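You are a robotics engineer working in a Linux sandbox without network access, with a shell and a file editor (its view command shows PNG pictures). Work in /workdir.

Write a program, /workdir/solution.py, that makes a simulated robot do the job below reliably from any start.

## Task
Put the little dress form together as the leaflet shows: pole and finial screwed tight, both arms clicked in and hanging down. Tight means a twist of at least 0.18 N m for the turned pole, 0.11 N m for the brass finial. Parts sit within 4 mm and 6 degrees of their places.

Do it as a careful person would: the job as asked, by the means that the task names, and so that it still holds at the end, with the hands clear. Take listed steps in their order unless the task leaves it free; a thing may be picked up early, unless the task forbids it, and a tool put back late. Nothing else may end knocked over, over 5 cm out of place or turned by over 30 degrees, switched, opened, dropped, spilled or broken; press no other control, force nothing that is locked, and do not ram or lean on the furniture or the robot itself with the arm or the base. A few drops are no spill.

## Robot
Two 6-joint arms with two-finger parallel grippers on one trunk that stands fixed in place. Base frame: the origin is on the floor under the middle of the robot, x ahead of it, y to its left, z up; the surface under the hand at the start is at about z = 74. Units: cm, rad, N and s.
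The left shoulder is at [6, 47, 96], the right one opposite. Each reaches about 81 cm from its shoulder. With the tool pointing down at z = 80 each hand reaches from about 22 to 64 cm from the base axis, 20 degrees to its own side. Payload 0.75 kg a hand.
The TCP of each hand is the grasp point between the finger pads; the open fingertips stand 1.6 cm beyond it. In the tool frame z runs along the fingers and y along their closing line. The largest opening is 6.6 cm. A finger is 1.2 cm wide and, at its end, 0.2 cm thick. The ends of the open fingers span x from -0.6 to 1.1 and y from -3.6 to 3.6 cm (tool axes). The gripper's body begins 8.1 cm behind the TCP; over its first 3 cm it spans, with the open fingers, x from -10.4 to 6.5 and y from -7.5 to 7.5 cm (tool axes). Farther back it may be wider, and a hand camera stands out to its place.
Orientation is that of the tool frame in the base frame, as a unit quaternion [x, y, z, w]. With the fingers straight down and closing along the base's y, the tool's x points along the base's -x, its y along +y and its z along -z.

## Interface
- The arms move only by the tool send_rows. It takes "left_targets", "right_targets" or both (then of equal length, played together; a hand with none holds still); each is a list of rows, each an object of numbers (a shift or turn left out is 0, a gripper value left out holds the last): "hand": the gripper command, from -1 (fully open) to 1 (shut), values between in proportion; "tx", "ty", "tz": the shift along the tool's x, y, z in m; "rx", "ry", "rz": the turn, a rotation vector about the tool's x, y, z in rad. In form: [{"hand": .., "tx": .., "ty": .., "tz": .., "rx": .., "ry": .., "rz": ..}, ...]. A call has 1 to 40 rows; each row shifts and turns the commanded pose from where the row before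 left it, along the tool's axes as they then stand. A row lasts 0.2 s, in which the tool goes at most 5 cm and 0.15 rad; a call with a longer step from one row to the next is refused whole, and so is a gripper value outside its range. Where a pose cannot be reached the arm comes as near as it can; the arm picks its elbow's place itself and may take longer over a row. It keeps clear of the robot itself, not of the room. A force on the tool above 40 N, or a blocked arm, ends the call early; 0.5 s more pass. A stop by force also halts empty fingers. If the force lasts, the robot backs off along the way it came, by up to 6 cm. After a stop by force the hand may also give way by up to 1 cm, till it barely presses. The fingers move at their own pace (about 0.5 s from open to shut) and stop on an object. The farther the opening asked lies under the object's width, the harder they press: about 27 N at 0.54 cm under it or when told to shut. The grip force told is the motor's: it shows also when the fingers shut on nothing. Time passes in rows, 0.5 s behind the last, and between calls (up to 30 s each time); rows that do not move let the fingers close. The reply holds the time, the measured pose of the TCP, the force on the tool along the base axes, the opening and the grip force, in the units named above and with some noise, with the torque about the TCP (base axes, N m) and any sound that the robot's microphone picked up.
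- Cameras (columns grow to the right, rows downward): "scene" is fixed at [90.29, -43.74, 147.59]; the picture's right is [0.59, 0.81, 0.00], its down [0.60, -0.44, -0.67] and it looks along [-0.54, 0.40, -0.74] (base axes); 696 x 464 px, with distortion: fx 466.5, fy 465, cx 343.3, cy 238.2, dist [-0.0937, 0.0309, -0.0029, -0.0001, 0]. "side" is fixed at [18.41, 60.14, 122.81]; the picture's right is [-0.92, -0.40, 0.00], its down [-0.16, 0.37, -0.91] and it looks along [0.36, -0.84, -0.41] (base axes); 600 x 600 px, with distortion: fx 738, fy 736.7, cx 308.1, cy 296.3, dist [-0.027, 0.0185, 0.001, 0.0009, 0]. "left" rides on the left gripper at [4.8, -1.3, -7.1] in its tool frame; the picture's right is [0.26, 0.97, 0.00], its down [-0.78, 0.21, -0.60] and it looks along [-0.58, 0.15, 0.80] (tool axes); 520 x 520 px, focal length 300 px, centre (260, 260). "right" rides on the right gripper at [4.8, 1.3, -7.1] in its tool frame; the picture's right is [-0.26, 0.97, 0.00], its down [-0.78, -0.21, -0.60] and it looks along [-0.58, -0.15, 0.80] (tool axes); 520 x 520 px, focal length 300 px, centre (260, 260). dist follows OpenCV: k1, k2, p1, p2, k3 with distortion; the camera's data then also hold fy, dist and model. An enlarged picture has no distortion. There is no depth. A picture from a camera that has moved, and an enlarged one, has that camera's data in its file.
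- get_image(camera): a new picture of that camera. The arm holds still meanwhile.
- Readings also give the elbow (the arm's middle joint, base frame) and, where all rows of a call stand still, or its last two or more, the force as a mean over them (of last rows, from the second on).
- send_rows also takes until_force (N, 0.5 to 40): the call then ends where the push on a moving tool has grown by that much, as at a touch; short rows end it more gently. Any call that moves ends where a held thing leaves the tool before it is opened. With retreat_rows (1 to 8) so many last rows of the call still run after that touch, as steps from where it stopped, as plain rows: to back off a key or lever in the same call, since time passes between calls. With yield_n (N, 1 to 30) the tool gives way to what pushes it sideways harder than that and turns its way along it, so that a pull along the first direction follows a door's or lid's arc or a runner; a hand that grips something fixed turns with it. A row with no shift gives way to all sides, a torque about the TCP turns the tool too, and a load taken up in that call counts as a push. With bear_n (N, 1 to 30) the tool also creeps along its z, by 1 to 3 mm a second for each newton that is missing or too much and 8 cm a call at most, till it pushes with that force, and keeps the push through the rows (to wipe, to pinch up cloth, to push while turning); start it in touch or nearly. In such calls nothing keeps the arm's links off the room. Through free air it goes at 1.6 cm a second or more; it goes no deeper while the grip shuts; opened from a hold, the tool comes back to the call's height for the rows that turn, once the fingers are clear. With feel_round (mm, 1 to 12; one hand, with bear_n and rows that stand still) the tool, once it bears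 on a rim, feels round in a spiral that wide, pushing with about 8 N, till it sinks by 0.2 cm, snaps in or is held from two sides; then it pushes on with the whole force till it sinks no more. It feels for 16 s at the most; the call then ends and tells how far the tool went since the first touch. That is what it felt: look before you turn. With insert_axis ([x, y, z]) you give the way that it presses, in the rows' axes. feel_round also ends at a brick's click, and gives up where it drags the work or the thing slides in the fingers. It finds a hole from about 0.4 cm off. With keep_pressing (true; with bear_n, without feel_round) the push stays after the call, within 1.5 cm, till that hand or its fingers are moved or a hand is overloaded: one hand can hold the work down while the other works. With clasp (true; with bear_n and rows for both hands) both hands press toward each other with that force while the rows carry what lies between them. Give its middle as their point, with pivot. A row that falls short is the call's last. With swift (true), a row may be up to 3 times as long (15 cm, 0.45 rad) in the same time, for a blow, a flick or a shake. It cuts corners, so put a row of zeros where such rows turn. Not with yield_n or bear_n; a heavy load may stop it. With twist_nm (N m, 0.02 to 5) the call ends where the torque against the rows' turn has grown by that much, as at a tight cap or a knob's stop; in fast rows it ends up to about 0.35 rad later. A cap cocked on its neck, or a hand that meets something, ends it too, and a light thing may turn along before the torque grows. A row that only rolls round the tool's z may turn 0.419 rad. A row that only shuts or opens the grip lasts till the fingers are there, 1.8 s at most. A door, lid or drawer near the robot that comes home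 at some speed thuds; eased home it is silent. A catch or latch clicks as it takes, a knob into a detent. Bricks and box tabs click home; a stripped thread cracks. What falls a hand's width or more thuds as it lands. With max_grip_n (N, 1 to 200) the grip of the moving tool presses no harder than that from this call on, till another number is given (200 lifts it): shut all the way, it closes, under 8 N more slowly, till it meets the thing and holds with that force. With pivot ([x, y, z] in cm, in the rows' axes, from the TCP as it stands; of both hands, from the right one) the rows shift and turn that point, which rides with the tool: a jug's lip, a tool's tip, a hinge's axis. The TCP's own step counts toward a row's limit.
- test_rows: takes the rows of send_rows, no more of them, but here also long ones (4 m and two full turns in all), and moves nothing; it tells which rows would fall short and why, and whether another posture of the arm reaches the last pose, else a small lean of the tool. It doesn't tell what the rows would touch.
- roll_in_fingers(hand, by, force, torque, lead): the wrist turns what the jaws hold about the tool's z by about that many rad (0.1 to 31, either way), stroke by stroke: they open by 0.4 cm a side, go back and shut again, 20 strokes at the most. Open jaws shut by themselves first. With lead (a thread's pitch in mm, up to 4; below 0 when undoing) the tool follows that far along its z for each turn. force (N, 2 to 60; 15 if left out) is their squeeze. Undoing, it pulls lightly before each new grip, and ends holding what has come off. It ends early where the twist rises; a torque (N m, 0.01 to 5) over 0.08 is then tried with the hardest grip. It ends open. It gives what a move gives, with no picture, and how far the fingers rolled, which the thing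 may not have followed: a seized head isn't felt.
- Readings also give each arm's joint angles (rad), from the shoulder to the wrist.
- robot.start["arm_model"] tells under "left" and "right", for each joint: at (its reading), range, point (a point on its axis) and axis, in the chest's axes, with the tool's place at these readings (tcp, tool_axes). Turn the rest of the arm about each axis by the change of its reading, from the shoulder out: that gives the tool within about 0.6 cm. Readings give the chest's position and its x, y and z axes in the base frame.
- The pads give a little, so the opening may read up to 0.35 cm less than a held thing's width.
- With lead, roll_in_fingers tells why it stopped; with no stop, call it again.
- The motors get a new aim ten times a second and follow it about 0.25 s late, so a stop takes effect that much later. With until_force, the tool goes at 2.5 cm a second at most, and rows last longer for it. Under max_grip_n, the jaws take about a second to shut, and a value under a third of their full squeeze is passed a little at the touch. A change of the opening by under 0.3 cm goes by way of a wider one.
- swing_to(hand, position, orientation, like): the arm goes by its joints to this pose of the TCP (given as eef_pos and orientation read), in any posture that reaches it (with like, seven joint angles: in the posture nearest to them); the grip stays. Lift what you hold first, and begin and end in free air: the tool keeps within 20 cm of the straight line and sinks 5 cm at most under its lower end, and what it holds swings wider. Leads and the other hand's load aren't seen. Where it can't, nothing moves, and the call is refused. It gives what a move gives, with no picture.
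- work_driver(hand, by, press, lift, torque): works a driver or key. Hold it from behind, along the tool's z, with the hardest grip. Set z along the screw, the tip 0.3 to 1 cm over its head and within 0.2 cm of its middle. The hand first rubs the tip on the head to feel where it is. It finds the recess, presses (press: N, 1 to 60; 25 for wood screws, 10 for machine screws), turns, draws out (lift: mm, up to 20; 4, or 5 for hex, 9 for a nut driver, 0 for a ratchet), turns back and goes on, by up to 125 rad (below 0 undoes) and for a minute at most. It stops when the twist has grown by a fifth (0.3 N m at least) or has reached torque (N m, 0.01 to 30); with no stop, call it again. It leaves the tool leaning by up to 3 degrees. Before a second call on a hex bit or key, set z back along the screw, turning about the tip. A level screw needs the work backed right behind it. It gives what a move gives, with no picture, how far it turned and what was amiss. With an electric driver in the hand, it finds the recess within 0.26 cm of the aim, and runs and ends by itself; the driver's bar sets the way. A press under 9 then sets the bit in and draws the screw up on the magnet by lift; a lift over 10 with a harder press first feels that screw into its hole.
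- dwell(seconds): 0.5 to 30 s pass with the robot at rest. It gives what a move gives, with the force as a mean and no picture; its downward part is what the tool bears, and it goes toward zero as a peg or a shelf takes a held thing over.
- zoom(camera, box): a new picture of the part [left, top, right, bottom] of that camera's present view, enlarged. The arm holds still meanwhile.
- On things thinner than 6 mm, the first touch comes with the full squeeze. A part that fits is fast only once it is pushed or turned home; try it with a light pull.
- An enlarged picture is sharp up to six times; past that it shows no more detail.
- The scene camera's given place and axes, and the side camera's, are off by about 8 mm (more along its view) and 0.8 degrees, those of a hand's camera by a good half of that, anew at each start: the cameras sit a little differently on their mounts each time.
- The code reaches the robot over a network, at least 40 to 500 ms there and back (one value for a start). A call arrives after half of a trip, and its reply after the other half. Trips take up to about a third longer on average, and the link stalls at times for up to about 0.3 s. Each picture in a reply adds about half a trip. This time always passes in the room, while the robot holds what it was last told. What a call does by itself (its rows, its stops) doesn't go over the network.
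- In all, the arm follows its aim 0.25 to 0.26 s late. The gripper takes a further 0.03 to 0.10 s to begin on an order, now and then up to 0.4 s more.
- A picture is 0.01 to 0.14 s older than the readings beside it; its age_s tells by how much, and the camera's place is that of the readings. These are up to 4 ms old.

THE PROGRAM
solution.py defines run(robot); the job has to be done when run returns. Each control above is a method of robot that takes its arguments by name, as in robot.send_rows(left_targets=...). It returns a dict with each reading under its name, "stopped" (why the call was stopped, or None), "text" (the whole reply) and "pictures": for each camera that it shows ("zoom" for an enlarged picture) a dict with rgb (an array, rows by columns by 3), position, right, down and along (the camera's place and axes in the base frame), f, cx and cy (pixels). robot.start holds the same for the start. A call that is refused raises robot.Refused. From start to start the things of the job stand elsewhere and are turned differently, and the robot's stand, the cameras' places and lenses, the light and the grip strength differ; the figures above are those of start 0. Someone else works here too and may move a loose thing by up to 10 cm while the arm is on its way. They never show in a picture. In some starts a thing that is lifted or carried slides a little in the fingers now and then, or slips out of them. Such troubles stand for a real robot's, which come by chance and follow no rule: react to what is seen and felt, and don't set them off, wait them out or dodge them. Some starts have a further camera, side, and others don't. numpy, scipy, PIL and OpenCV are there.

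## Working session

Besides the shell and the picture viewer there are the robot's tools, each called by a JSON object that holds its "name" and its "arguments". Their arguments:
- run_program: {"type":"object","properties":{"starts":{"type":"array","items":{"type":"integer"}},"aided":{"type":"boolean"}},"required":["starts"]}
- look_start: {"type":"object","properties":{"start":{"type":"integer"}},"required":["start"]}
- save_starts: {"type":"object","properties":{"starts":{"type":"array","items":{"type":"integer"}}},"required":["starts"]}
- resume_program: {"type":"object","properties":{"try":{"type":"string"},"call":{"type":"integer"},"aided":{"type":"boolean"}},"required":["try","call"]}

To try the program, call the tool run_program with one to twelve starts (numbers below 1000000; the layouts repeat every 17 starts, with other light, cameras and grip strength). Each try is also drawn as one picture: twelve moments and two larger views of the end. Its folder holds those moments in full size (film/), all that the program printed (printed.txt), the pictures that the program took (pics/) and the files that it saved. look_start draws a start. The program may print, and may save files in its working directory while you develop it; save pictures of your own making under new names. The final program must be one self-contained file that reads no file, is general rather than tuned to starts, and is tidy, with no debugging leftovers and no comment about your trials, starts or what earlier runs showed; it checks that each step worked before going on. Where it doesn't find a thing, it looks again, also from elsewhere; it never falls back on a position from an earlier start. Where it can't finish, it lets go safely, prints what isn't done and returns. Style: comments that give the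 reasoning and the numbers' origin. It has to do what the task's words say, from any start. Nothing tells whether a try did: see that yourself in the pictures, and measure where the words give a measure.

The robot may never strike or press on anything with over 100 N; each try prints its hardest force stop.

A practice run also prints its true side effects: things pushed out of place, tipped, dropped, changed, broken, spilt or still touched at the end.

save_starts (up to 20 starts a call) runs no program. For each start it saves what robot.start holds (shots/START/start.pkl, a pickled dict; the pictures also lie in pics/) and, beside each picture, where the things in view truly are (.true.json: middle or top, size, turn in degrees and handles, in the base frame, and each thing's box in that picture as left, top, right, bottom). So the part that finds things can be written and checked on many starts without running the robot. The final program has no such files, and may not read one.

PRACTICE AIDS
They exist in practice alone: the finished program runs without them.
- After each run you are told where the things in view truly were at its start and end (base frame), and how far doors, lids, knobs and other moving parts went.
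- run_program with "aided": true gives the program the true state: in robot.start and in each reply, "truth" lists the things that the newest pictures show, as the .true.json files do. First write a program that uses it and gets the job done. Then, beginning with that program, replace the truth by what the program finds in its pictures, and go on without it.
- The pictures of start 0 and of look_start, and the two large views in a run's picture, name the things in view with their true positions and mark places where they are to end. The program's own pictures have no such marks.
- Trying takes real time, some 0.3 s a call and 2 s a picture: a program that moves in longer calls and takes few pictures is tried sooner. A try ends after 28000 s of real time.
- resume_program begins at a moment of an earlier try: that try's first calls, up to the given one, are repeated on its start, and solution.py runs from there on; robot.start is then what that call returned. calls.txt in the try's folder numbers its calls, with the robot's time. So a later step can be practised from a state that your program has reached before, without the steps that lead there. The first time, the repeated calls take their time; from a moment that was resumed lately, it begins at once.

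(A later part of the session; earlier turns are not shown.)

View /tmp/s.png

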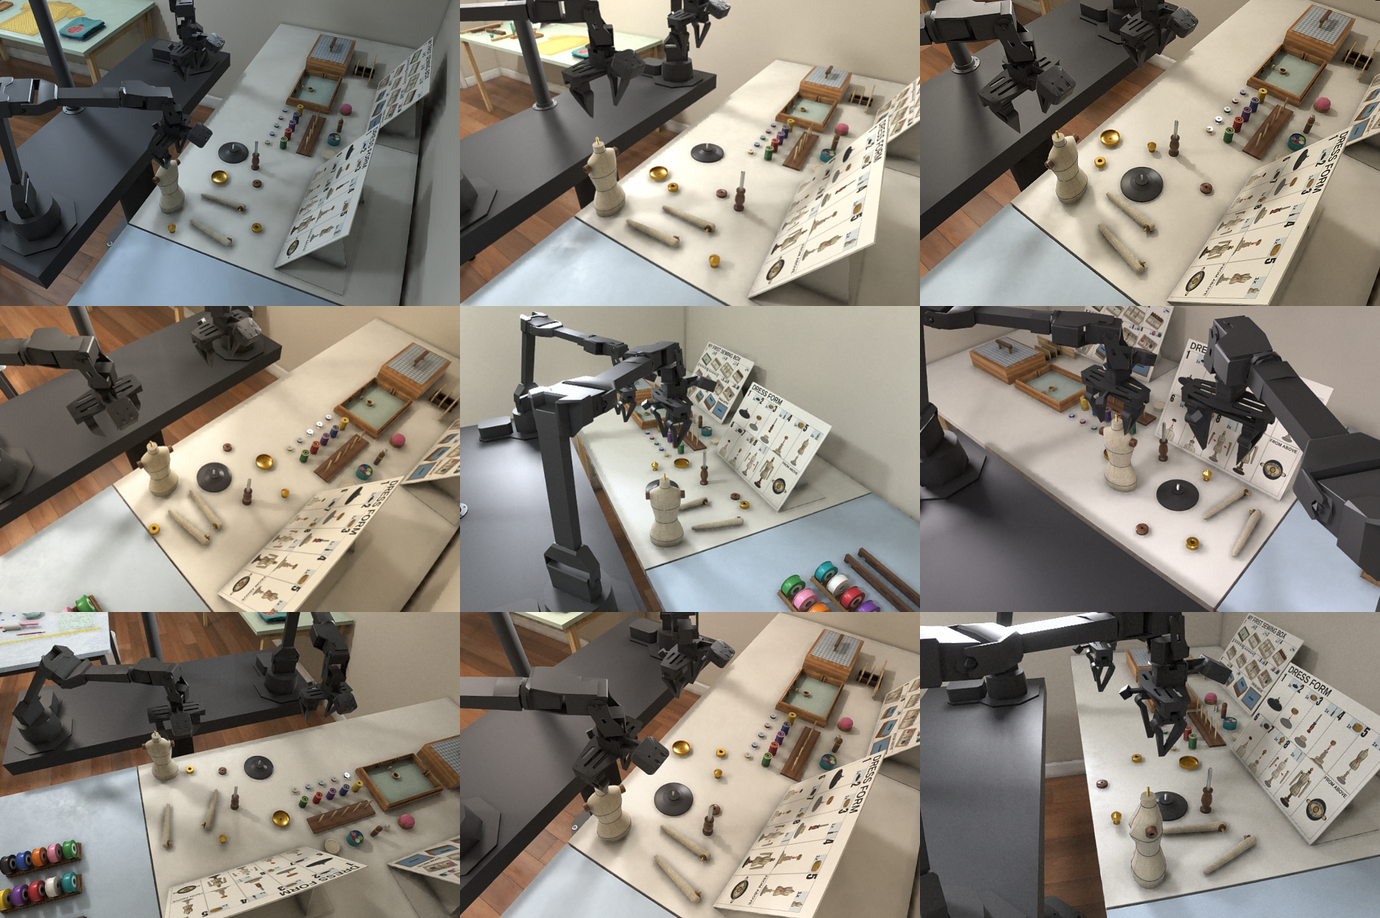

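```bash
cd /workdir && ls && wc -l src/* dev/*.py
```

```text
dev
pics
runs
shots
solution.py
src
start0
     8 src/00_head.py
   133 src/10_geometry.py
   148 src/20_solids.py
    36 src/25_shapes.py
   189 src/30_picture.py
   110 src/40_belief.py
   263 src/50_hand.py
   198 src/60_room.py
   133 src/70_sight.py
   200 src/80_skills.py
    80 src/85_fitting.py
    78 src/87_screwing.py
    32 src/89_hanging.py
    54 dev/ba.py
    56 dev/ba2.py
    18 dev/base0.py
     9 dev/build.py
    19 dev/e1.py
    18 dev/e2.py
    39 dev/e3.py
    28 dev/e4.py
    40 dev/e5.py
    20 dev/h2.py
    98 dev/harness.py
    57 dev/kin.py
    13 dev/lib.py
    14 dev/off.py
    68 dev/rig.py
     8 dev/shapes0.py
    11 dev/sheet.py
    22 dev/t_arm.py
    29 dev/t_ba.py
    15 dev/t_cal.py
    35 dev/t_ekf.py
    34 dev/t_err.py
     8 dev/t_fk.py
    35 dev/t_fric.py
    17 dev/t_grip.py
    15 dev/t_prof.py
    22 dev/t_torso.py
   134 dev/vis0.py
  2544 total
```

```bash
cd /workdir && cat src/00_head.py src/10_geometry.py src/20_solids.py src/25_shapes.py
```

```text
"""Put the little dress form together, in the leaflet's order."""
import itertools
from collections import namedtuple

import cv2
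import numpy as np
from scipy.spatial import ConvexHull
from scipy.spatial.transform import Rotation
# ---------------------------------------------------------------------------------------------
# Geometry and kinematics. Poses are 4x4 matrices, lengths cm, angles rad.
# ---------------------------------------------------------------------------------------------
UP = np.array([0.0, 0.0, 1.0])
DEG = np.pi / 180
TABLE_Z = 74.0


def unit(v):
    v = np.asarray(v, float)
    return v / (np.linalg.norm(v, axis=-1, keepdims=True) + 1e-12)


def about(axis, angle):
    """Rotation matrices about coordinate axis 0, 1 or 2; angle may be an array."""
    angle = np.asarray(angle, float)
    i, j = (axis + 1) % 3, (axis + 2) % 3
    R = np.zeros(angle.shape + (3, 3))
    R[..., axis, axis] = 1
    R[..., i, i] = R[..., j, j] = np.cos(angle)
    R[..., j, i] = np.sin(angle)
    R[..., i, j] = -np.sin(angle)
    return R


def turn(vector):
    return cv2.Rodrigues(np.asarray(vector, float))[0]


def turn_of(R):
    return Rotation.from_matrix(R).as_rotvec()


def turn_between(a, b):
    """The smallest rotation that takes direction a to direction b."""
    axis = np.cross(a, b)
    return turn(unit(axis) * np.arctan2(np.linalg.norm(axis), np.dot(a, b)))


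def angle_between(a, b):
    return np.arctan2(np.linalg.norm(np.cross(a, b)), np.dot(a, b))


def heading(v):
    return np.arctan2(v[1], v[0])


def level(azimuth):
    return np.array([np.cos(azimuth), np.sin(azimuth), 0.0])


def frame(p=(0, 0, 0), R=np.eye(3)):
    T = np.zeros(np.shape(R)[:-2] + (4, 4))
    T[..., :3, :3], T[..., :3, 3], T[..., 3, 3] = R, p, 1
    return T


def inverse(T):
    return frame(-T[:3, 3] @ T[:3, :3], T[:3, :3].T)


def carry(T, points):
    """Points given in frame T, expressed in T's parent frame."""
    return np.asarray(points, float) @ T[:3, :3].T + T[:3, 3]


def shifted(T, shift):
    return frame(T[:3, 3] + shift, T[:3, :3])


def nudged(T, twist):
    """T shifted by twist[:3] and turned about its own origin by twist[3:], in parent axes."""
    return frame(T[:3, 3] + twist[:3], turn(twist[3:]) @ T[:3, :3])


def twist_between(A, B):
    return np.r_[B[:3, 3] - A[:3, 3], turn_of(B[:3, :3] @ A[:3, :3].T)]


def screws(axes, origin, point):
    """Twists (as columns) at `point` for unit shifts along, then turns about, three axes."""
    return np.block([[axes, np.cross(axes.T, point - origin).T], [np.zeros((3, 3)), axes]])


# Link lengths as robot.start["arm_model"] gives them. The upper arm is cranked (30 by 6 cm).
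UPPER_ARM, CRANK, FOREARM, HAND = 30.587, 0.1959, 30.004, 19.975
TOOL_AXES = np.array([[0, 0, 1.0], [0, 1, 0], [-1, 0, 0]])
SHOULDER = {"left": np.array([6, 47, 96.0]), "right": np.array([6, -47, 96.0])}
MIRROR = {"left": np.array([-1, 1, 1, -1, 1, -1.0]), "right": np.ones(6)}
JOINT_LOW = np.array([-3.054, -1.815, 0.035, -3.054, -1.832, -3.054])
JOINT_HIGH = np.array([3.054, 1.221, 3.106, 3.054, 2.199, 3.054])


def chain(shoulder, q):
    """Tool pose, elbow, wrist and the six joint axes; q may be a stack of postures."""
    q = np.moveaxis(np.asarray(q, float), -1, 0)
    waist = about(2, q[0])
    elbow = shoulder + (waist @ about(1, q[1] + CRANK))[..., 2] * UPPER_ARM
    forearm = waist @ about(1, q[1] + q[2] - np.pi / 2)
    wrist = elbow + forearm[..., 0] * FOREARM
    rolled = forearm @ about(0, q[3])
    R = rolled @ about(1, q[4]) @ about(0, q[5]) @ TOOL_AXES
    axes = [waist[..., 2], waist[..., 1], waist[..., 1], forearm[..., 0], rolled[..., 1], R[..., 2]]
    return frame(wrist + R[..., 2] * HAND, R), elbow, wrist, axes


def jacobian(shoulder, q, point=None):
    T, elbow, wrist, axes = chain(shoulder, q)
    point = T[:3, 3] if point is None else point
    origins = np.array([shoulder, shoulder, elbow, wrist, wrist, wrist])
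    return np.vstack([np.cross(axes, point - origins).T, np.transpose(axes)])


def solve_arm(shoulder, T):
    """Both elbow-up postures (wrist bent down, wrist bent up) for a tool pose, or none."""
    R = T[:3, :3]
    w = T[:3, 3] - R[:, 2] * HAND - shoulder
    d = np.linalg.norm(w)
    if not 5 < d < UPPER_ARM + FOREARM:
        return []
    q0 = heading(w)
    q1 = (np.arctan2(np.hypot(w[0], w[1]), w[2]) - CRANK
          - np.arccos((UPPER_ARM ** 2 + d * d - FOREARM ** 2) / (2 * UPPER_ARM * d)))
    q2 = np.pi + CRANK - np.arccos((UPPER_ARM ** 2 + FOREARM ** 2 - d * d) / (2 * UPPER_ARM * FOREARM))
    M = (about(2, q0) @ about(1, q1 + q2 - np.pi / 2)).T @ R @ TOOL_AXES.T
    bend = np.arccos(np.clip(M[0, 0], -1, 1))
    return [np.array([q0, q1, q2, np.arctan2(s * M[1, 0], -s * M[2, 0]), s * bend,
                      np.arctan2(s * M[0, 1], s * M[0, 2])]) for s in (1, -1)]


def tool_axes(azimuth, pitch=0.0, roll=0.0):
    """Fingers leaning from straight down toward `azimuth`; at roll 0 the camera trails below."""
    return about(2, azimuth) @ about(1, np.pi / 2 - pitch) @ about(0, roll) @ TOOL_AXES
# ---------------------------------------------------------------------------------------------
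# Solids: what edges they show to a camera and what they hide
# ---------------------------------------------------------------------------------------------
OUTLINE, CREASE, TAPE = 0, 1, 2


def section_terms(phi):
    """Terms of a cross-section's radius. The last is the torso's bust, on the -y side."""
    off_front = np.abs((phi + 1.5 * np.pi) % (2 * np.pi) - np.pi)
    return np.stack([np.ones_like(phi), np.sin(phi), np.cos(2 * phi), np.sin(3 * phi),
                     np.cos(4 * phi), np.exp(-((off_front - 0.42) / 0.33) ** 2)], -1)


class Lathe:
    """A solid round its z axis. Profile rows run up the outside and down a bore:
    (height, kind of edge there, radius, further terms of an unround section)."""
    CELLS = 50  # per cm, in the table that tells inside from outside

    def __init__(self, colour, profile, pose=np.eye(4)):
        self.colour, self.pose = colour, pose
        rows = np.array([list(row) + [0] * (8 - len(row)) for row in profile], float)
        self.z, self.kind, self.radius = rows[:, 0], rows[:, 1], rows[:, 2:]
        self.round = not self.radius[:, 1:].any()
        self.floor = self.z.min() - 0.1
        corners = np.c_[self.radius[:, 0], self.z - self.floor] * self.CELLS
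        table = np.zeros(corners.max(0).astype(int)[::-1] + 8, np.uint8)
        corners[self.radius[:, 0] == 0, 0] = -5
        cv2.fillPoly(table, [np.round(corners * 16).astype(np.int32)], 1, shift=4)
        # Shrunk a little, so that a point on the surface does not hide itself.
        self.inside = cv2.erode(table, np.ones((5, 5), np.uint8))
        self.middle = UP * (self.z.min() + self.z.max()) / 2
        self.reach = np.hypot(np.abs(self.radius).sum(1), self.z - self.middle[2]).max()
        self.run = np.r_[0, np.cumsum(np.hypot(np.diff(self.z), np.diff(self.radius[:, 0])))]

    def surface(self, k, phi):
        """Point, tangent round the axis and tangent along the profile at row k (fractional)."""
        i = np.clip(k.astype(int), 0, len(self.z) - 2)
        rise, growth = np.diff(self.z)[i], np.diff(self.radius, axis=0)[i]
        terms = self.radius[i] + growth * (k - i)[:, None]
        if self.round:
            r, r_phi, r_k = terms[:, 0], 0 * k, growth[:, 0]
        else:
            basis = section_terms(phi)
            r, r_k = (terms * basis).sum(1), (growth * basis).sum(1)
            r_phi = ((terms * section_terms(phi + 1e-3)).sum(1) - r) / 1e-3
        c, s = np.cos(phi), np.sin(phi)
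        return (np.c_[r * c, r * s, self.z[i] + rise * (k - i)],
                np.c_[r_phi * c - r * s, r_phi * s + r * c, 0 * k], np.c_[r_k * c, r_k * s, rise])

    def facing(self, k, phi, eye):
        point, round_axis, along = self.surface(k, phi)
        return (unit(np.cross(round_axis, along)) * unit(eye - point)).sum(1)

    def edge_spots(self, eye, gap):
        """(k, phi, kind, runs along the profile) of edges seen from eye, about gap apart."""
        last = len(self.z) - 1
        rings = [i for i in range(last) if self.radius[i, 0] > 0]
        counts = [max(8, int(2 * np.pi * self.radius[i, 0] / gap)) for i in rings]
        k = np.repeat(rings, counts).astype(float)
        phi = np.concatenate([(np.arange(n) + i % 2 / 2) * 2 * np.pi / n for i, n in zip(rings, counts)])
        below, above = (self.facing((k + d) % last, phi, eye) for d in (-1e-3, 1e-3))
        kind = np.where(below * above < 0, OUTLINE, self.kind[k.astype(int)])
        shown = (below * above < 0) | ((kind > 0) & (np.minimum(below, above) > 0.25 * (kind == TAPE)))
        # Between the rings the outline lies where the surface turns away from the eye.
        steps = np.interp(np.arange(gap / 2, self.run[-1], gap), self.run, np.arange(last + 1))
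        around = np.linspace(0, 2 * np.pi, 37)
        f = self.facing(np.repeat(steps, 37), np.tile(around, len(steps)), eye).reshape(-1, 37)
        i, j = np.nonzero(f[:, :-1] * f[:, 1:] < 0)
        limb = around[j] + around[1] * f[i, j] / (f[i, j] - f[i, j + 1])
        return (np.r_[k[shown], steps[i]], np.r_[phi[shown], limb], np.r_[kind[shown], 0 * i],
                np.r_[np.zeros(shown.sum(), bool), np.ones(len(i), bool)])

    def edges(self, eye, gap):
        k, phi, kind, lengthwise = self.edge_spots(carry(inverse(self.pose), eye), gap)
        point, round_axis, along = self.surface(k, phi)
        tangent = unit(np.where(lengthwise[:, None], along, round_axis))
        return carry(self.pose, point), tangent @ self.pose[:3, :3].T, kind

    def skin(self, eye, count=60):
        """Points spread over the side that faces the eye."""
        fine = np.linspace(0, len(self.z) - 1, 200)
        area = np.cumsum(np.gradient(np.interp(fine, np.arange(len(self.z)), self.run))
                         * np.interp(fine, np.arange(len(self.z)), self.radius[:, 0]) + 1e-9)
        k = np.interp((np.arange(count) + 0.5) / count * area[-1], area, fine)
        phi = np.arange(count) * 2.39996  # the golden angle spreads them evenly
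        front = self.facing(k, phi, carry(inverse(self.pose), eye)) > 0.35
        return carry(self.pose, self.surface(k[front], phi[front])[0])

    def hides(self, points, eye):
        back = inverse(self.pose)
        points, eye = carry(back, points), carry(back, eye)
        ray = unit(eye - points)
        nearest = ((self.middle - points) * ray).sum(1)
        half = np.sqrt(np.maximum(self.reach ** 2 + nearest ** 2 - ((self.middle - points) ** 2).sum(1), 0))
        start = np.maximum(nearest - half, 0.03)
        end = np.minimum(nearest + half, np.linalg.norm(eye - points, axis=1))
        hit = end > start
        if hit.any():
            t = start[hit, None] + (end - start)[hit, None] * np.linspace(0, 1, 50) ** 1.5
            x, y, z = np.moveaxis(points[hit, None] + ray[hit, None] * t[..., None], -1, 0)
            r = np.hypot(x, y)
            if not self.round:
                terms = np.stack([np.interp(z, self.z[1:-1], c[1:-1]) for c in self.radius.T], -1)
                r *= terms[..., 0] / (terms * section_terms(np.arctan2(y, x))).sum(-1)
            rows, columns = self.inside.shape
            hit[hit] = self.inside[np.clip(np.rint((z - self.floor) * self.CELLS).astype(int), 0, rows - 1),
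                                   np.minimum(np.rint(r * self.CELLS).astype(int), columns - 1)].any(1)
        return hit


class Block:
    """A convex solid given by its corners."""

    def __init__(self, corners):
        self.corners = np.array(corners, float)
        hull = ConvexHull(self.corners)
        self.planes = np.unique(hull.equations.round(4), axis=0)
        ridges = {tuple(sorted(pair)) for face in hull.simplices for pair in itertools.combinations(face, 2)}
        self.shell = np.vstack([np.linspace(a, b, int(np.linalg.norm(a - b) / 2.5) + 2)
                                for a, b in self.corners[np.array(list(ridges))]])
        self.shell = np.unique(self.shell.round(2), axis=0)

    def distance(self, points):
        """A lower bound of the distance from the solid; negative inside."""
        return (points @ self.planes[:, :3].T + self.planes[:, 3]).max(-1)

    def hides(self, points, eye, margin=0.08):
        a = points @ self.planes[:, :3].T + self.planes[:, 3] - margin
        b = self.planes[:, :3] @ eye + self.planes[:, 3] - margin
        crossing = a / np.where(a == b, 1, a - b)
        enter, leave = np.where(a > 0, crossing, 0).max(1), np.where(b > 0, crossing, 1).min(1)
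        return (enter < leave) & ~((a > 0) & (b > 0)).any(1)


def box(x, y, z):
    return Block(list(itertools.product(x, y, z)))


def hidden(points, eye, screens):
    """Which points lie behind one of the screens, each a (pose, solids) pair."""
    out = np.zeros(len(points), bool)
    for pose, solids in screens:
        back = inverse(pose)
        local, local_eye = carry(back, points), carry(back, eye)
        for solid in solids:
            if not out.all():
                out[~out] = solid.hides(local[~out], local_eye)
    return out
# The parts, measured from enlarged pictures. Each has its origin in the middle of its underside,
# but for the padded arm: its origin is where the peg leaves the washer, the peg runs along x.
FOOT = [Lathe("iron", [(0, 0, 0), (0, 0, 5.484), (0.402, 0, 5.476), (0.512, 0, 5.405), (1.27, 0, 2.697),
                       (1.851, 0, 1.715), (2.2, 1, 1.7), (2.2, 0, 0)]),
        Lathe("steel", [(2.2, 0, 0), (2.2, 1, 0.29), (3.864, 0, 0.29), (4, 0, 0.19), (4, 0, 0)])]
DISH = [Lathe("brass", [(0, 0, 0.39), (0, 0, 2.362), (0.308, 0, 2.781), (1.42, 1, 2.784), (1.42, 1, 2.634),
                        (0.632, 1, 2.536), (0.424, 1, 0.339), (0, 0, 0.39)])]
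POLE = [Lathe("wood", [(0, 0, 0), (0, 0, 1.368), (0.6, 0, 1.38), (1.12, 0, 0.9), (1.618, 0, 0.891),
                       (2.889, 0, 1.304), (3.593, 0, 1.283), (4.238, 0, 1.235), (5.212, 0, 0.906),
                       (5.86, 0, 0.79), (6.15, 0, 1.17), (6.45, 1, 1.19), (6.5, 0, 0)]),
        Lathe("steel", [(6.5, 0, 0), (6.5, 1, 0.5), (12.178, 0, 0.495), (12.6, 0, 0.294), (12.6, 0, 0)])]
COLLAR = [Lathe("brass", [(0, 0, 0.55), (0, 0, 1.354), (0.14, 0, 1.51), (1.221, 1, 1.504), (1.375, 1, 1.356),
                          (1.38, 1, 0.62), (1.271, 1, 0.54), (0, 0, 0.55)])]
CAP = [Lathe("wood", [(0, 0, 0.3), (0, 0, 1.374), (0.136, 0, 1.527), (0.854, 0, 1.532), (0.998, 0, 1.163),
                      (1.004, 1, 0.279), (0, 0, 0.3)])]
FINIAL = [Lathe("brass", [(0, 0, 0), (0, 0, 0.831), (0.237, 0, 0.848), (0.633, 0, 0.601), (0.993, 0, 0.638),
                          (1.42, 0, 1.136), (2.337, 0, 1.206), (3.063, 0, 0.515), (3.584, 0, 0.102), (3.6, 0, 0)])]
SOCKET = np.array([5.0, 0.1, 15.48])  # mouth of the hole in the shoulder on the torso's +x side
TORSO = [Lathe("linen", [(0, 0, 0), (0, 0, 3.83, 0.08, 0.58, 0, 0.07), (1.2, 0, 3.95, 0.1, 0.6, 0, 0.07),
                         (2.56, 2, 4.03, 0.12, 0.61, 0.01, 0.07), (4.2, 0, 3.62, 0.13, 0.58, 0, 0.06),
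                         (6.0, 0, 3.03, 0.08, 0.48, 0, 0.06), (7.72, 2, 2.59, 0, 0.35, 0, 0.04),
                         (9.4, 0, 2.77, -0.06, 0.37, 0, 0.04), (11, 0, 3.07, -0.17, 0.42, -0.05, 0, 0.22),
                         (12.46, 2, 3.31, -0.2, 0.53, -0.07, 0.03, 0.75), (14, 0, 3.25, -0.24, 0.61, 0, 0, 0.09),
                         (15.6, 0, 2.92, 0.03, 0.88, 0.09, 0.11), (16.8, 0, 2.5, 0.25, 1.01, 0.13, 0.26),
                         (17.6, 0, 1.87, 0.15, 0.55, 0.08, 0.08), (18.38, 2, 1.4, 0.1, 0.01),
                         (20, 1, 1.31, 0, 0.01), (20, 0, 0)]),
         Lathe("brass", [(20, 0, 0), (20, 1, 0.235), (21.81, 0, 0.235), (21.9, 0, 0.16), (21.9, 0, 0)])]
TORSO += [Lathe("wood", [(3.6, 0, 0.31), (3.92, 0, 1.045), (4.92, 1, 1.05), (5, 0, 0.97), (5, 0, 0.44),
                         (4.87, 1, 0.31), (3.6, 0, 0.31)], frame(SOCKET * [0, 1, 1], about(1, s * np.pi / 2)))
          for s in (1, -1)]
ARM = [Lathe("linen", [(-14.55, 0, 0), (-14.52, 0, 0.22), (-14.3, 0, 0.5), (-13.84, 0, 0.63), (-7, 0, 0.87),
                       (0, 0, 1.08), (0.51, 0, 0.95), (0.82, 0, 0.69), (1, 0, 0.3), (1, 0, 0)],
             frame((-1.11, 0, 0.4), about(1, 0.074))),
       Lathe("wood", [(-0.6, 0, 0), (-0.6, 0, 0.95), (0, 1, 0.95), (0, 0, 0)], frame(R=about(1, np.pi / 2))),
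       Lathe("brass", [(0, 0, 0), (0, 1, 0.295), (0.74, 0, 0.29), (0.98, 0, 0.15), (0.98, 0, 0)],
             frame(R=about(1, np.pi / 2)))]
```

```bash
cd /workdir && cat src/30_picture.py src/40_belief.py
```

```text
# ---------------------------------------------------------------------------------------------
# Pictures: fitting a known shape to the edges in one picture
# ---------------------------------------------------------------------------------------------
def camera_pose(picture):
    u, _, vt = np.linalg.svd(np.c_[picture["right"], picture["down"], picture["along"]])
    return frame(picture["position"], u @ vt)


class View:
    """A picture without distortion and the best present guess at its camera's pose."""

    def __init__(self, picture):
        self.rgb = np.ascontiguousarray(picture["rgb"])
        self.pose = camera_pose(picture)
        self.focal = float(picture["f"])
        self.centre = np.array([picture["cx"], picture["cy"]]) - 0.5  # pixel centres count from 0
        if picture.get("dist") is not None:
            given, wanted = (np.array([[self.focal, 0, self.centre[0]], [0, fy, self.centre[1]], [0, 0, 1]])
                             for fy in (picture["fy"], self.focal))
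            self.rgb = cv2.undistort(self.rgb, given, np.array(picture["dist"], float), None, wanted)
        self.size = np.array(self.rgb.shape[1::-1])
        # The root evens out the grain between dark and bright areas.
        self.tone = np.sqrt(cv2.GaussianBlur(self.rgb.astype(np.float32), (0, 0), 0.7) + 4)
        self.slope = [cv2.Sobel(self.tone, cv2.CV_32F, i, 1 - i, scale=1 / 8) for i in (1, 0)]
        self.grain = max(float(np.median(np.linalg.norm(self.slope[0][::4, ::4], axis=2))), 0.04)

    @property
    def eye(self):
        return self.pose[:3, 3]

    def project(self, points):
        local = (np.asarray(points, float) - self.eye) @ self.pose[:3, :3]
        return local[..., :2] / np.maximum(local[..., 2:], 1e-3) * self.focal + self.centre

    def ray(self, pixel):
        return unit(self.pose[:3, :3] @ np.r_[(pixel - self.centre) / self.focal, 1])

    def on_plane(self, pixel, z):
        ray = self.ray(pixel)
        return self.eye + ray * (z - self.eye[2]) / min(ray[2], -1e-3)

    def shows(self, points, screens=()):
        pixel = self.project(points)
        seen = ((pixel > 3) & (pixel < self.size - 4)).all(1)
        seen[seen] = ~hidden(points[seen], self.eye, screens)
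        return seen

    def pixel_rates(self, points, origin):
        """How the points' pixels move with a twist about origin: shape (n, 2, 6)."""
        R = self.pose[:3, :3]
        local = (points - self.eye) @ R
        by_shift = (R.T[:2] - (local[:, :2] / local[:, 2:])[..., None] * R[:, 2]) \
            * (self.focal / local[:, 2])[:, None, None]
        return np.concatenate([by_shift, np.cross((points - origin)[:, None], by_shift)], 2)

    def edge_strength(self, pixel, normal, kind, reach, tape_px):
        """Strength of an edge (or of a dark line) in half-pixel steps along each normal."""
        steps = np.arange(-reach, reach + 0.1, 0.5)
        tangent = normal[:, ::-1] * [-1, 1]

        def sample(image, rows=slice(None), offset=0.0):
            line = pixel[rows, None] + normal[rows, None] * (steps + offset)[:, None]
            return sum(cv2.remap(image, (line + d * tangent[rows, None]).astype(np.float32), None,
                                 cv2.INTER_LINEAR, borderMode=cv2.BORDER_REPLICATE) for d in (-1.5, 0, 1.5)) / 3

        gx, gy = sample(self.slope[0]), sample(self.slope[1])
        across, along = (((gx * d[:, :1, None] + gy * d[:, 1:, None]) ** 2).sum(2) for d in (normal, tangent))
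        strength = np.sqrt(np.maximum(across - 3 * along, 0))
        tape = kind == TAPE
        if tape.any():
            one, middle, other = (sample(self.tone, tape, d).sum(2) for d in (-tape_px, 0, tape_px))
            strength[tape] = np.maximum(np.minimum(one, other) - middle, 0) / 4
        return steps, strength


class Edges:
    """The edges that a shape at `pose` would show in a view."""

    def __init__(self, view, solids, pose, screens, spacing=5):
        distance = np.linalg.norm(pose[:3, 3] - view.eye)
        self.px_per_cm = view.focal / distance
        eye = carry(inverse(pose), view.eye)
        gap = max(spacing / self.px_per_cm, 0.08)
        found = [solid.edges(eye, gap) for solid in solids]
        points, tangent, kind = map(np.concatenate, zip(*found))
        stuffed = np.repeat([solid.colour == "linen" for solid in solids], [len(f[0]) for f in found])
        own = ~hidden(points, eye, [(np.eye(4), solids)])
        seen = own.copy()
        seen[own] = view.shows(carry(pose, points[own]), screens)
        self.share = seen.sum() / max(own.sum(), 1)
        self.points, self.tangent, self.kind = points[seen], tangent[seen], kind[seen]
        # The shapes are good to about 0.12 mm, stuffed ones to 0.4 mm. Such an error runs on
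        # along an edge for 1 and 2.5 cm, so the points there share it.
        self.blur = np.where(stuffed[seen], 0.04, 0.012) * view.focal / np.linalg.norm(self.points - eye, axis=1)
        self.shared_variance = self.blur ** 2 * np.maximum(np.where(stuffed[seen], 2.5, 1) / gap, 1)

    def pixels(self, view, pose):
        pixel = view.project(carry(pose, self.points))
        tangent = unit(view.project(carry(pose, self.points + 0.01 * self.tangent)) - pixel)
        return pixel, tangent[:, ::-1] * [1, -1]

    def peaks(self, view, pose, reach):
        """Pixels, normals, and for each the offsets and weights of the edges found nearby."""
        pixel, normal = self.pixels(view, pose)
        steps, s = view.edge_strength(pixel, normal, self.kind, reach, max(2.0, 0.12 * self.px_per_cm))
        a, b, c = s[:, :-2], s[:, 1:-1], s[:, 2:]
        peak = (b > a) & (b >= c)
        offset = steps[1:-1] + peak * 0.25 * (a - c) / np.minimum(a - 2 * b + c, -1e-6)
        # Clear of the grain counts most; among clear edges the stronger one is preferred.
        weight = peak * b ** 4 / (b ** 4 + (2.2 * view.grain) ** 4) * (0.5 + 0.5 * b / (b + 0.5))
        return pixel, normal, offset, weight


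def nearest_edge(offset, weight, now, width):
    """Soft choice among the edges near each point: their mean offset and the trust in it."""
    pull = weight * np.exp(-0.5 * ((offset - now[:, None]) / width[:, None]) ** 2)
    total = pull.sum(1)
    return (pull * offset).sum(1) / (total + 1e-9), total / (total + 0.15)


def best_shift(view, pixel, normal, kind, spread):
    """The shift in the picture, within the 2x2 covariance `spread`, that lays most edges."""
    reach = min(3.2 * np.sqrt(np.linalg.eigvalsh(spread)[-1]), 200)
    scale = min(1.0, 30 / reach)
    n = int(reach * scale) + 1
    low, high = np.floor(pixel.min(0) - reach - 4).astype(int), np.ceil(pixel.max(0) + reach + 4).astype(int)
    low, high = np.maximum(low, 0), np.minimum(high, view.size)
    gx, gy = (g[low[1]:high[1], low[0]:high[0]] for g in view.slope)
    xx, xy, yy = (gx * gx).sum(2), (gx * gy).sum(2), (gy * gy).sum(2)
    direction = np.rint(np.arctan2(normal[:, 1], normal[:, 0]) / np.pi * 8).astype(int) % 8
    cells = np.rint((pixel - low + 0.5) * scale - 0.5).astype(int) + 2
    votes = np.zeros((2 * n + 1, 2 * n + 1))
    for d in np.unique(direction):
        c, s = np.cos(d * np.pi / 8), np.sin(d * np.pi / 8)
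        across = c * c * xx + 2 * c * s * xy + s * s * yy
        power = np.maximum(across - 3 * (xx + yy - across), 0)
        support = cv2.dilate((power / (power + (4 * view.grain) ** 2)).astype(np.float32), np.ones((3, 3)))
        support = cv2.resize(support, None, fx=scale, fy=scale, interpolation=cv2.INTER_AREA)
        support = np.pad(cv2.GaussianBlur(support, (0, 0), 0.8), n + 2)
        for x, y in cells[direction == d]:
            votes += support[y:y + 2 * n + 1, x:x + 2 * n + 1]
    shifts = np.stack(np.meshgrid(np.arange(-n, n + 1), np.arange(-n, n + 1)), -1) / scale
    unlikely = ((shifts @ np.linalg.inv(spread + np.eye(2))) * shifts).sum(-1)
    return shifts.reshape(-1, 2)[np.argmax(votes / len(kind) - 0.006 * unlikely)], 1 / scale


class Fit:
    """A shape fitted to a view, starting from a guess whose twist has covariance `prior`."""
    PIXEL_SD = 1.0  # neighbouring edge points share their errors, so each counts for little

    def __init__(self, view, solids, guess, prior, screens):
        self.pose, self.support, self.share, self.count = guess, 0.0, 0.0, 0
        edges = Edges(view, solids, guess, screens)
        self.share = edges.share
        if len(edges.points) < 10:
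            return
        stiffness = np.linalg.inv(prior + 1e-10 * np.eye(6))
        rates = view.pixel_rates(carry(guess, edges.points), guess[:3, 3])
        mean = rates.mean(0)
        spread = mean @ prior @ mean.T
        width = np.sqrt(np.einsum("nij,jk,nik->", rates, prior, rates) / len(rates))
        if width > 3:
            shift, cell = best_shift(view, *edges.pixels(view, guess), edges.kind, spread)
            gain = prior @ mean.T @ np.linalg.inv(spread + 0.25 * np.eye(2))
            self.pose = nudged(guess, gain @ shift)
            left = prior - gain @ mean @ prior
            width = max(1.5 * cell, np.sqrt(np.einsum("nij,jk,nik->", rates, left, rates) / len(rates)))
        widths = np.geomspace(np.clip(width, 1.5, 9), 0.8, 4 if width < 3 else 7)
        for step, width in enumerate(widths):
            if step in (0, 3) and np.abs(self.pose - guess).max() > 0.03:
                edges = Edges(view, solids, self.pose, screens)
                if len(edges.points) < 10:
                    return
            wide = np.hypot(width, edges.blur)
            pixel, normal, offset, weight = edges.peaks(view, self.pose, np.ceil(2.5 * wide.max() + 1))
            rates = view.pixel_rates(carry(self.pose, edges.points), self.pose[:3, 3])
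            J = np.einsum("ni,nij->nj", normal, rates)
            so_far, move = twist_between(guess, self.pose), np.zeros(6)
            for _ in range(3):
                target, trust = nearest_edge(offset, weight, J @ move, wide)
                weighted = J.T * trust / (max(width, self.PIXEL_SD) ** 2 + edges.shared_variance)
                self.information = weighted @ J
                self.evidence = weighted @ (target + J @ so_far)
                move = np.linalg.solve(self.information + stiffness, self.evidence) - so_far
            self.pose = nudged(self.pose, move)
        self.twist = so_far + move
        self.surprise = self.twist @ stiffness @ self.twist
        self.edges, self.share, self.count = edges, edges.share, len(trust)
        self.support = float(nearest_edge(offset, weight, J @ move, np.hypot(0.85, edges.blur))[1].mean() / 0.85)
# ---------------------------------------------------------------------------------------------
# Belief: one Kalman filter over the arms' errors, the cameras' mounts and the parts' poses
# ---------------------------------------------------------------------------------------------
class Belief:
    """Holds the joint covariance. Each node keeps its own estimate and takes corrections."""

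    def __init__(self):
        self.covariance, self.nodes = np.zeros((0, 0)), []

    def add(self, node, sd):
        node.belief, node.slot = self, len(self.covariance) + np.arange(len(sd))
        self.covariance = np.pad(self.covariance, (0, len(sd)))
        self.nodes.append(node)
        self.forget(node.slot, sd)

    def forget(self, slot, sd):
        self.covariance[slot], self.covariance[:, slot] = 0, 0
        self.loosen(slot, sd)

    def loosen(self, slot, sd):
        self.covariance[slot, slot] += np.square(sd)

    def blank(self):
        return np.zeros((6, len(self.covariance)))

    def spread(self, H):
        return H @ self.covariance @ H.T

    def update(self, H, information, evidence):
        """Take in a measurement of H @ state, given in information form (may be singular)."""
        PH = self.covariance @ H.T
        gain = PH @ np.linalg.inv(np.eye(len(H)) + information @ H @ PH)
        self.covariance -= gain @ information @ PH.T
        self.covariance = (self.covariance + self.covariance.T) / 2
        change = gain @ evidence
        for node in self.nodes:
            node.correct(change[node.slot])


class Linkage:
    """Where an arm's tool truly is. The readings are off by joint offsets (the task's 2 to 6
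    degrees) and by the place of the arm's base; a small wandering error covers the rest."""
    SD = np.r_[0.03, 0.02, 0.02, 0.05, 0.04, 0.04, [0.5] * 3, 0.007, 0.007, 1e-4]
    WANDER_SD = np.r_[[0.07] * 3, [0.003] * 3]

    def __init__(self, belief, side):
        self.shoulder, self.joints = SHOULDER[side], np.zeros(6)
        self.errors = np.zeros(18)  # joint offsets, twist of the base, wandering twist of the tool
        belief.add(self, np.r_[self.SD, self.WANDER_SD])

    def correct(self, change):
        self.errors += change

    def base(self):
        return nudged(frame(self.shoulder), self.errors[6:12]) @ frame(-self.shoulder)

    def tool(self, q):
        T = self.base() @ chain(self.shoulder, q + self.errors[:6])[0]
        return frame(T[..., :3, 3] + self.errors[12:15], turn(self.errors[15:]) @ T[..., :3, :3])

    def postures(self, T):
        """The joint readings at which the tool truly is at T."""
        T = inverse(self.base()) @ nudged(T, -self.errors[12:])
        return [q - self.errors[:6] for q in solve_arm(self.shoulder, T)]

    @property
    def pose(self):
        return self.tool(self.joints)

    def sensitivity(self, point):
        H = self.belief.blank()
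        H[:, self.slot] = np.hstack([jacobian(self.shoulder, self.joints + self.errors[:6], point),
                                     screws(np.eye(3), self.shoulder, point),
                                     screws(np.eye(3), self.pose[:3, 3], point)])
        return H

    def moved_to(self, q):
        """The wandering error fades with the way that the joints have gone."""
        keep = np.exp(-np.abs(q - self.joints).sum() / 0.8)
        self.joints, slot = q, self.slot[12:]
        self.errors[12:] *= keep
        self.belief.covariance[slot] *= keep
        self.belief.covariance[:, slot] *= keep
        self.belief.loosen(slot, self.WANDER_SD * np.sqrt(1 - keep ** 2))


class Body:
    """A camera or a part. It rides on a parent (an arm or a part), or stands in the room."""

    def __init__(self, belief, parent, local, sd):
        self.parent, self.local = parent, local
        belief.add(self, sd)

    def correct(self, change):
        self.local = nudged(self.local, change)

    @property
    def pose(self):
        return self.local if self.parent is None else self.parent.pose @ self.local

    def sensitivity(self, point):
        H = self.belief.blank() if self.parent is None else self.parent.sensitivity(point)
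        axes = np.eye(3) if self.parent is None else self.parent.pose[:3, :3]
        H[:, self.slot] = screws(axes, self.pose[:3, 3], point)
        return H

    def put(self, parent, pose, sd):
        """Start afresh at this pose in the room, from now on riding on parent."""
        self.parent, self.local = parent, pose if parent is None else inverse(parent.pose) @ pose
        self.belief.forget(self.slot, sd)
```

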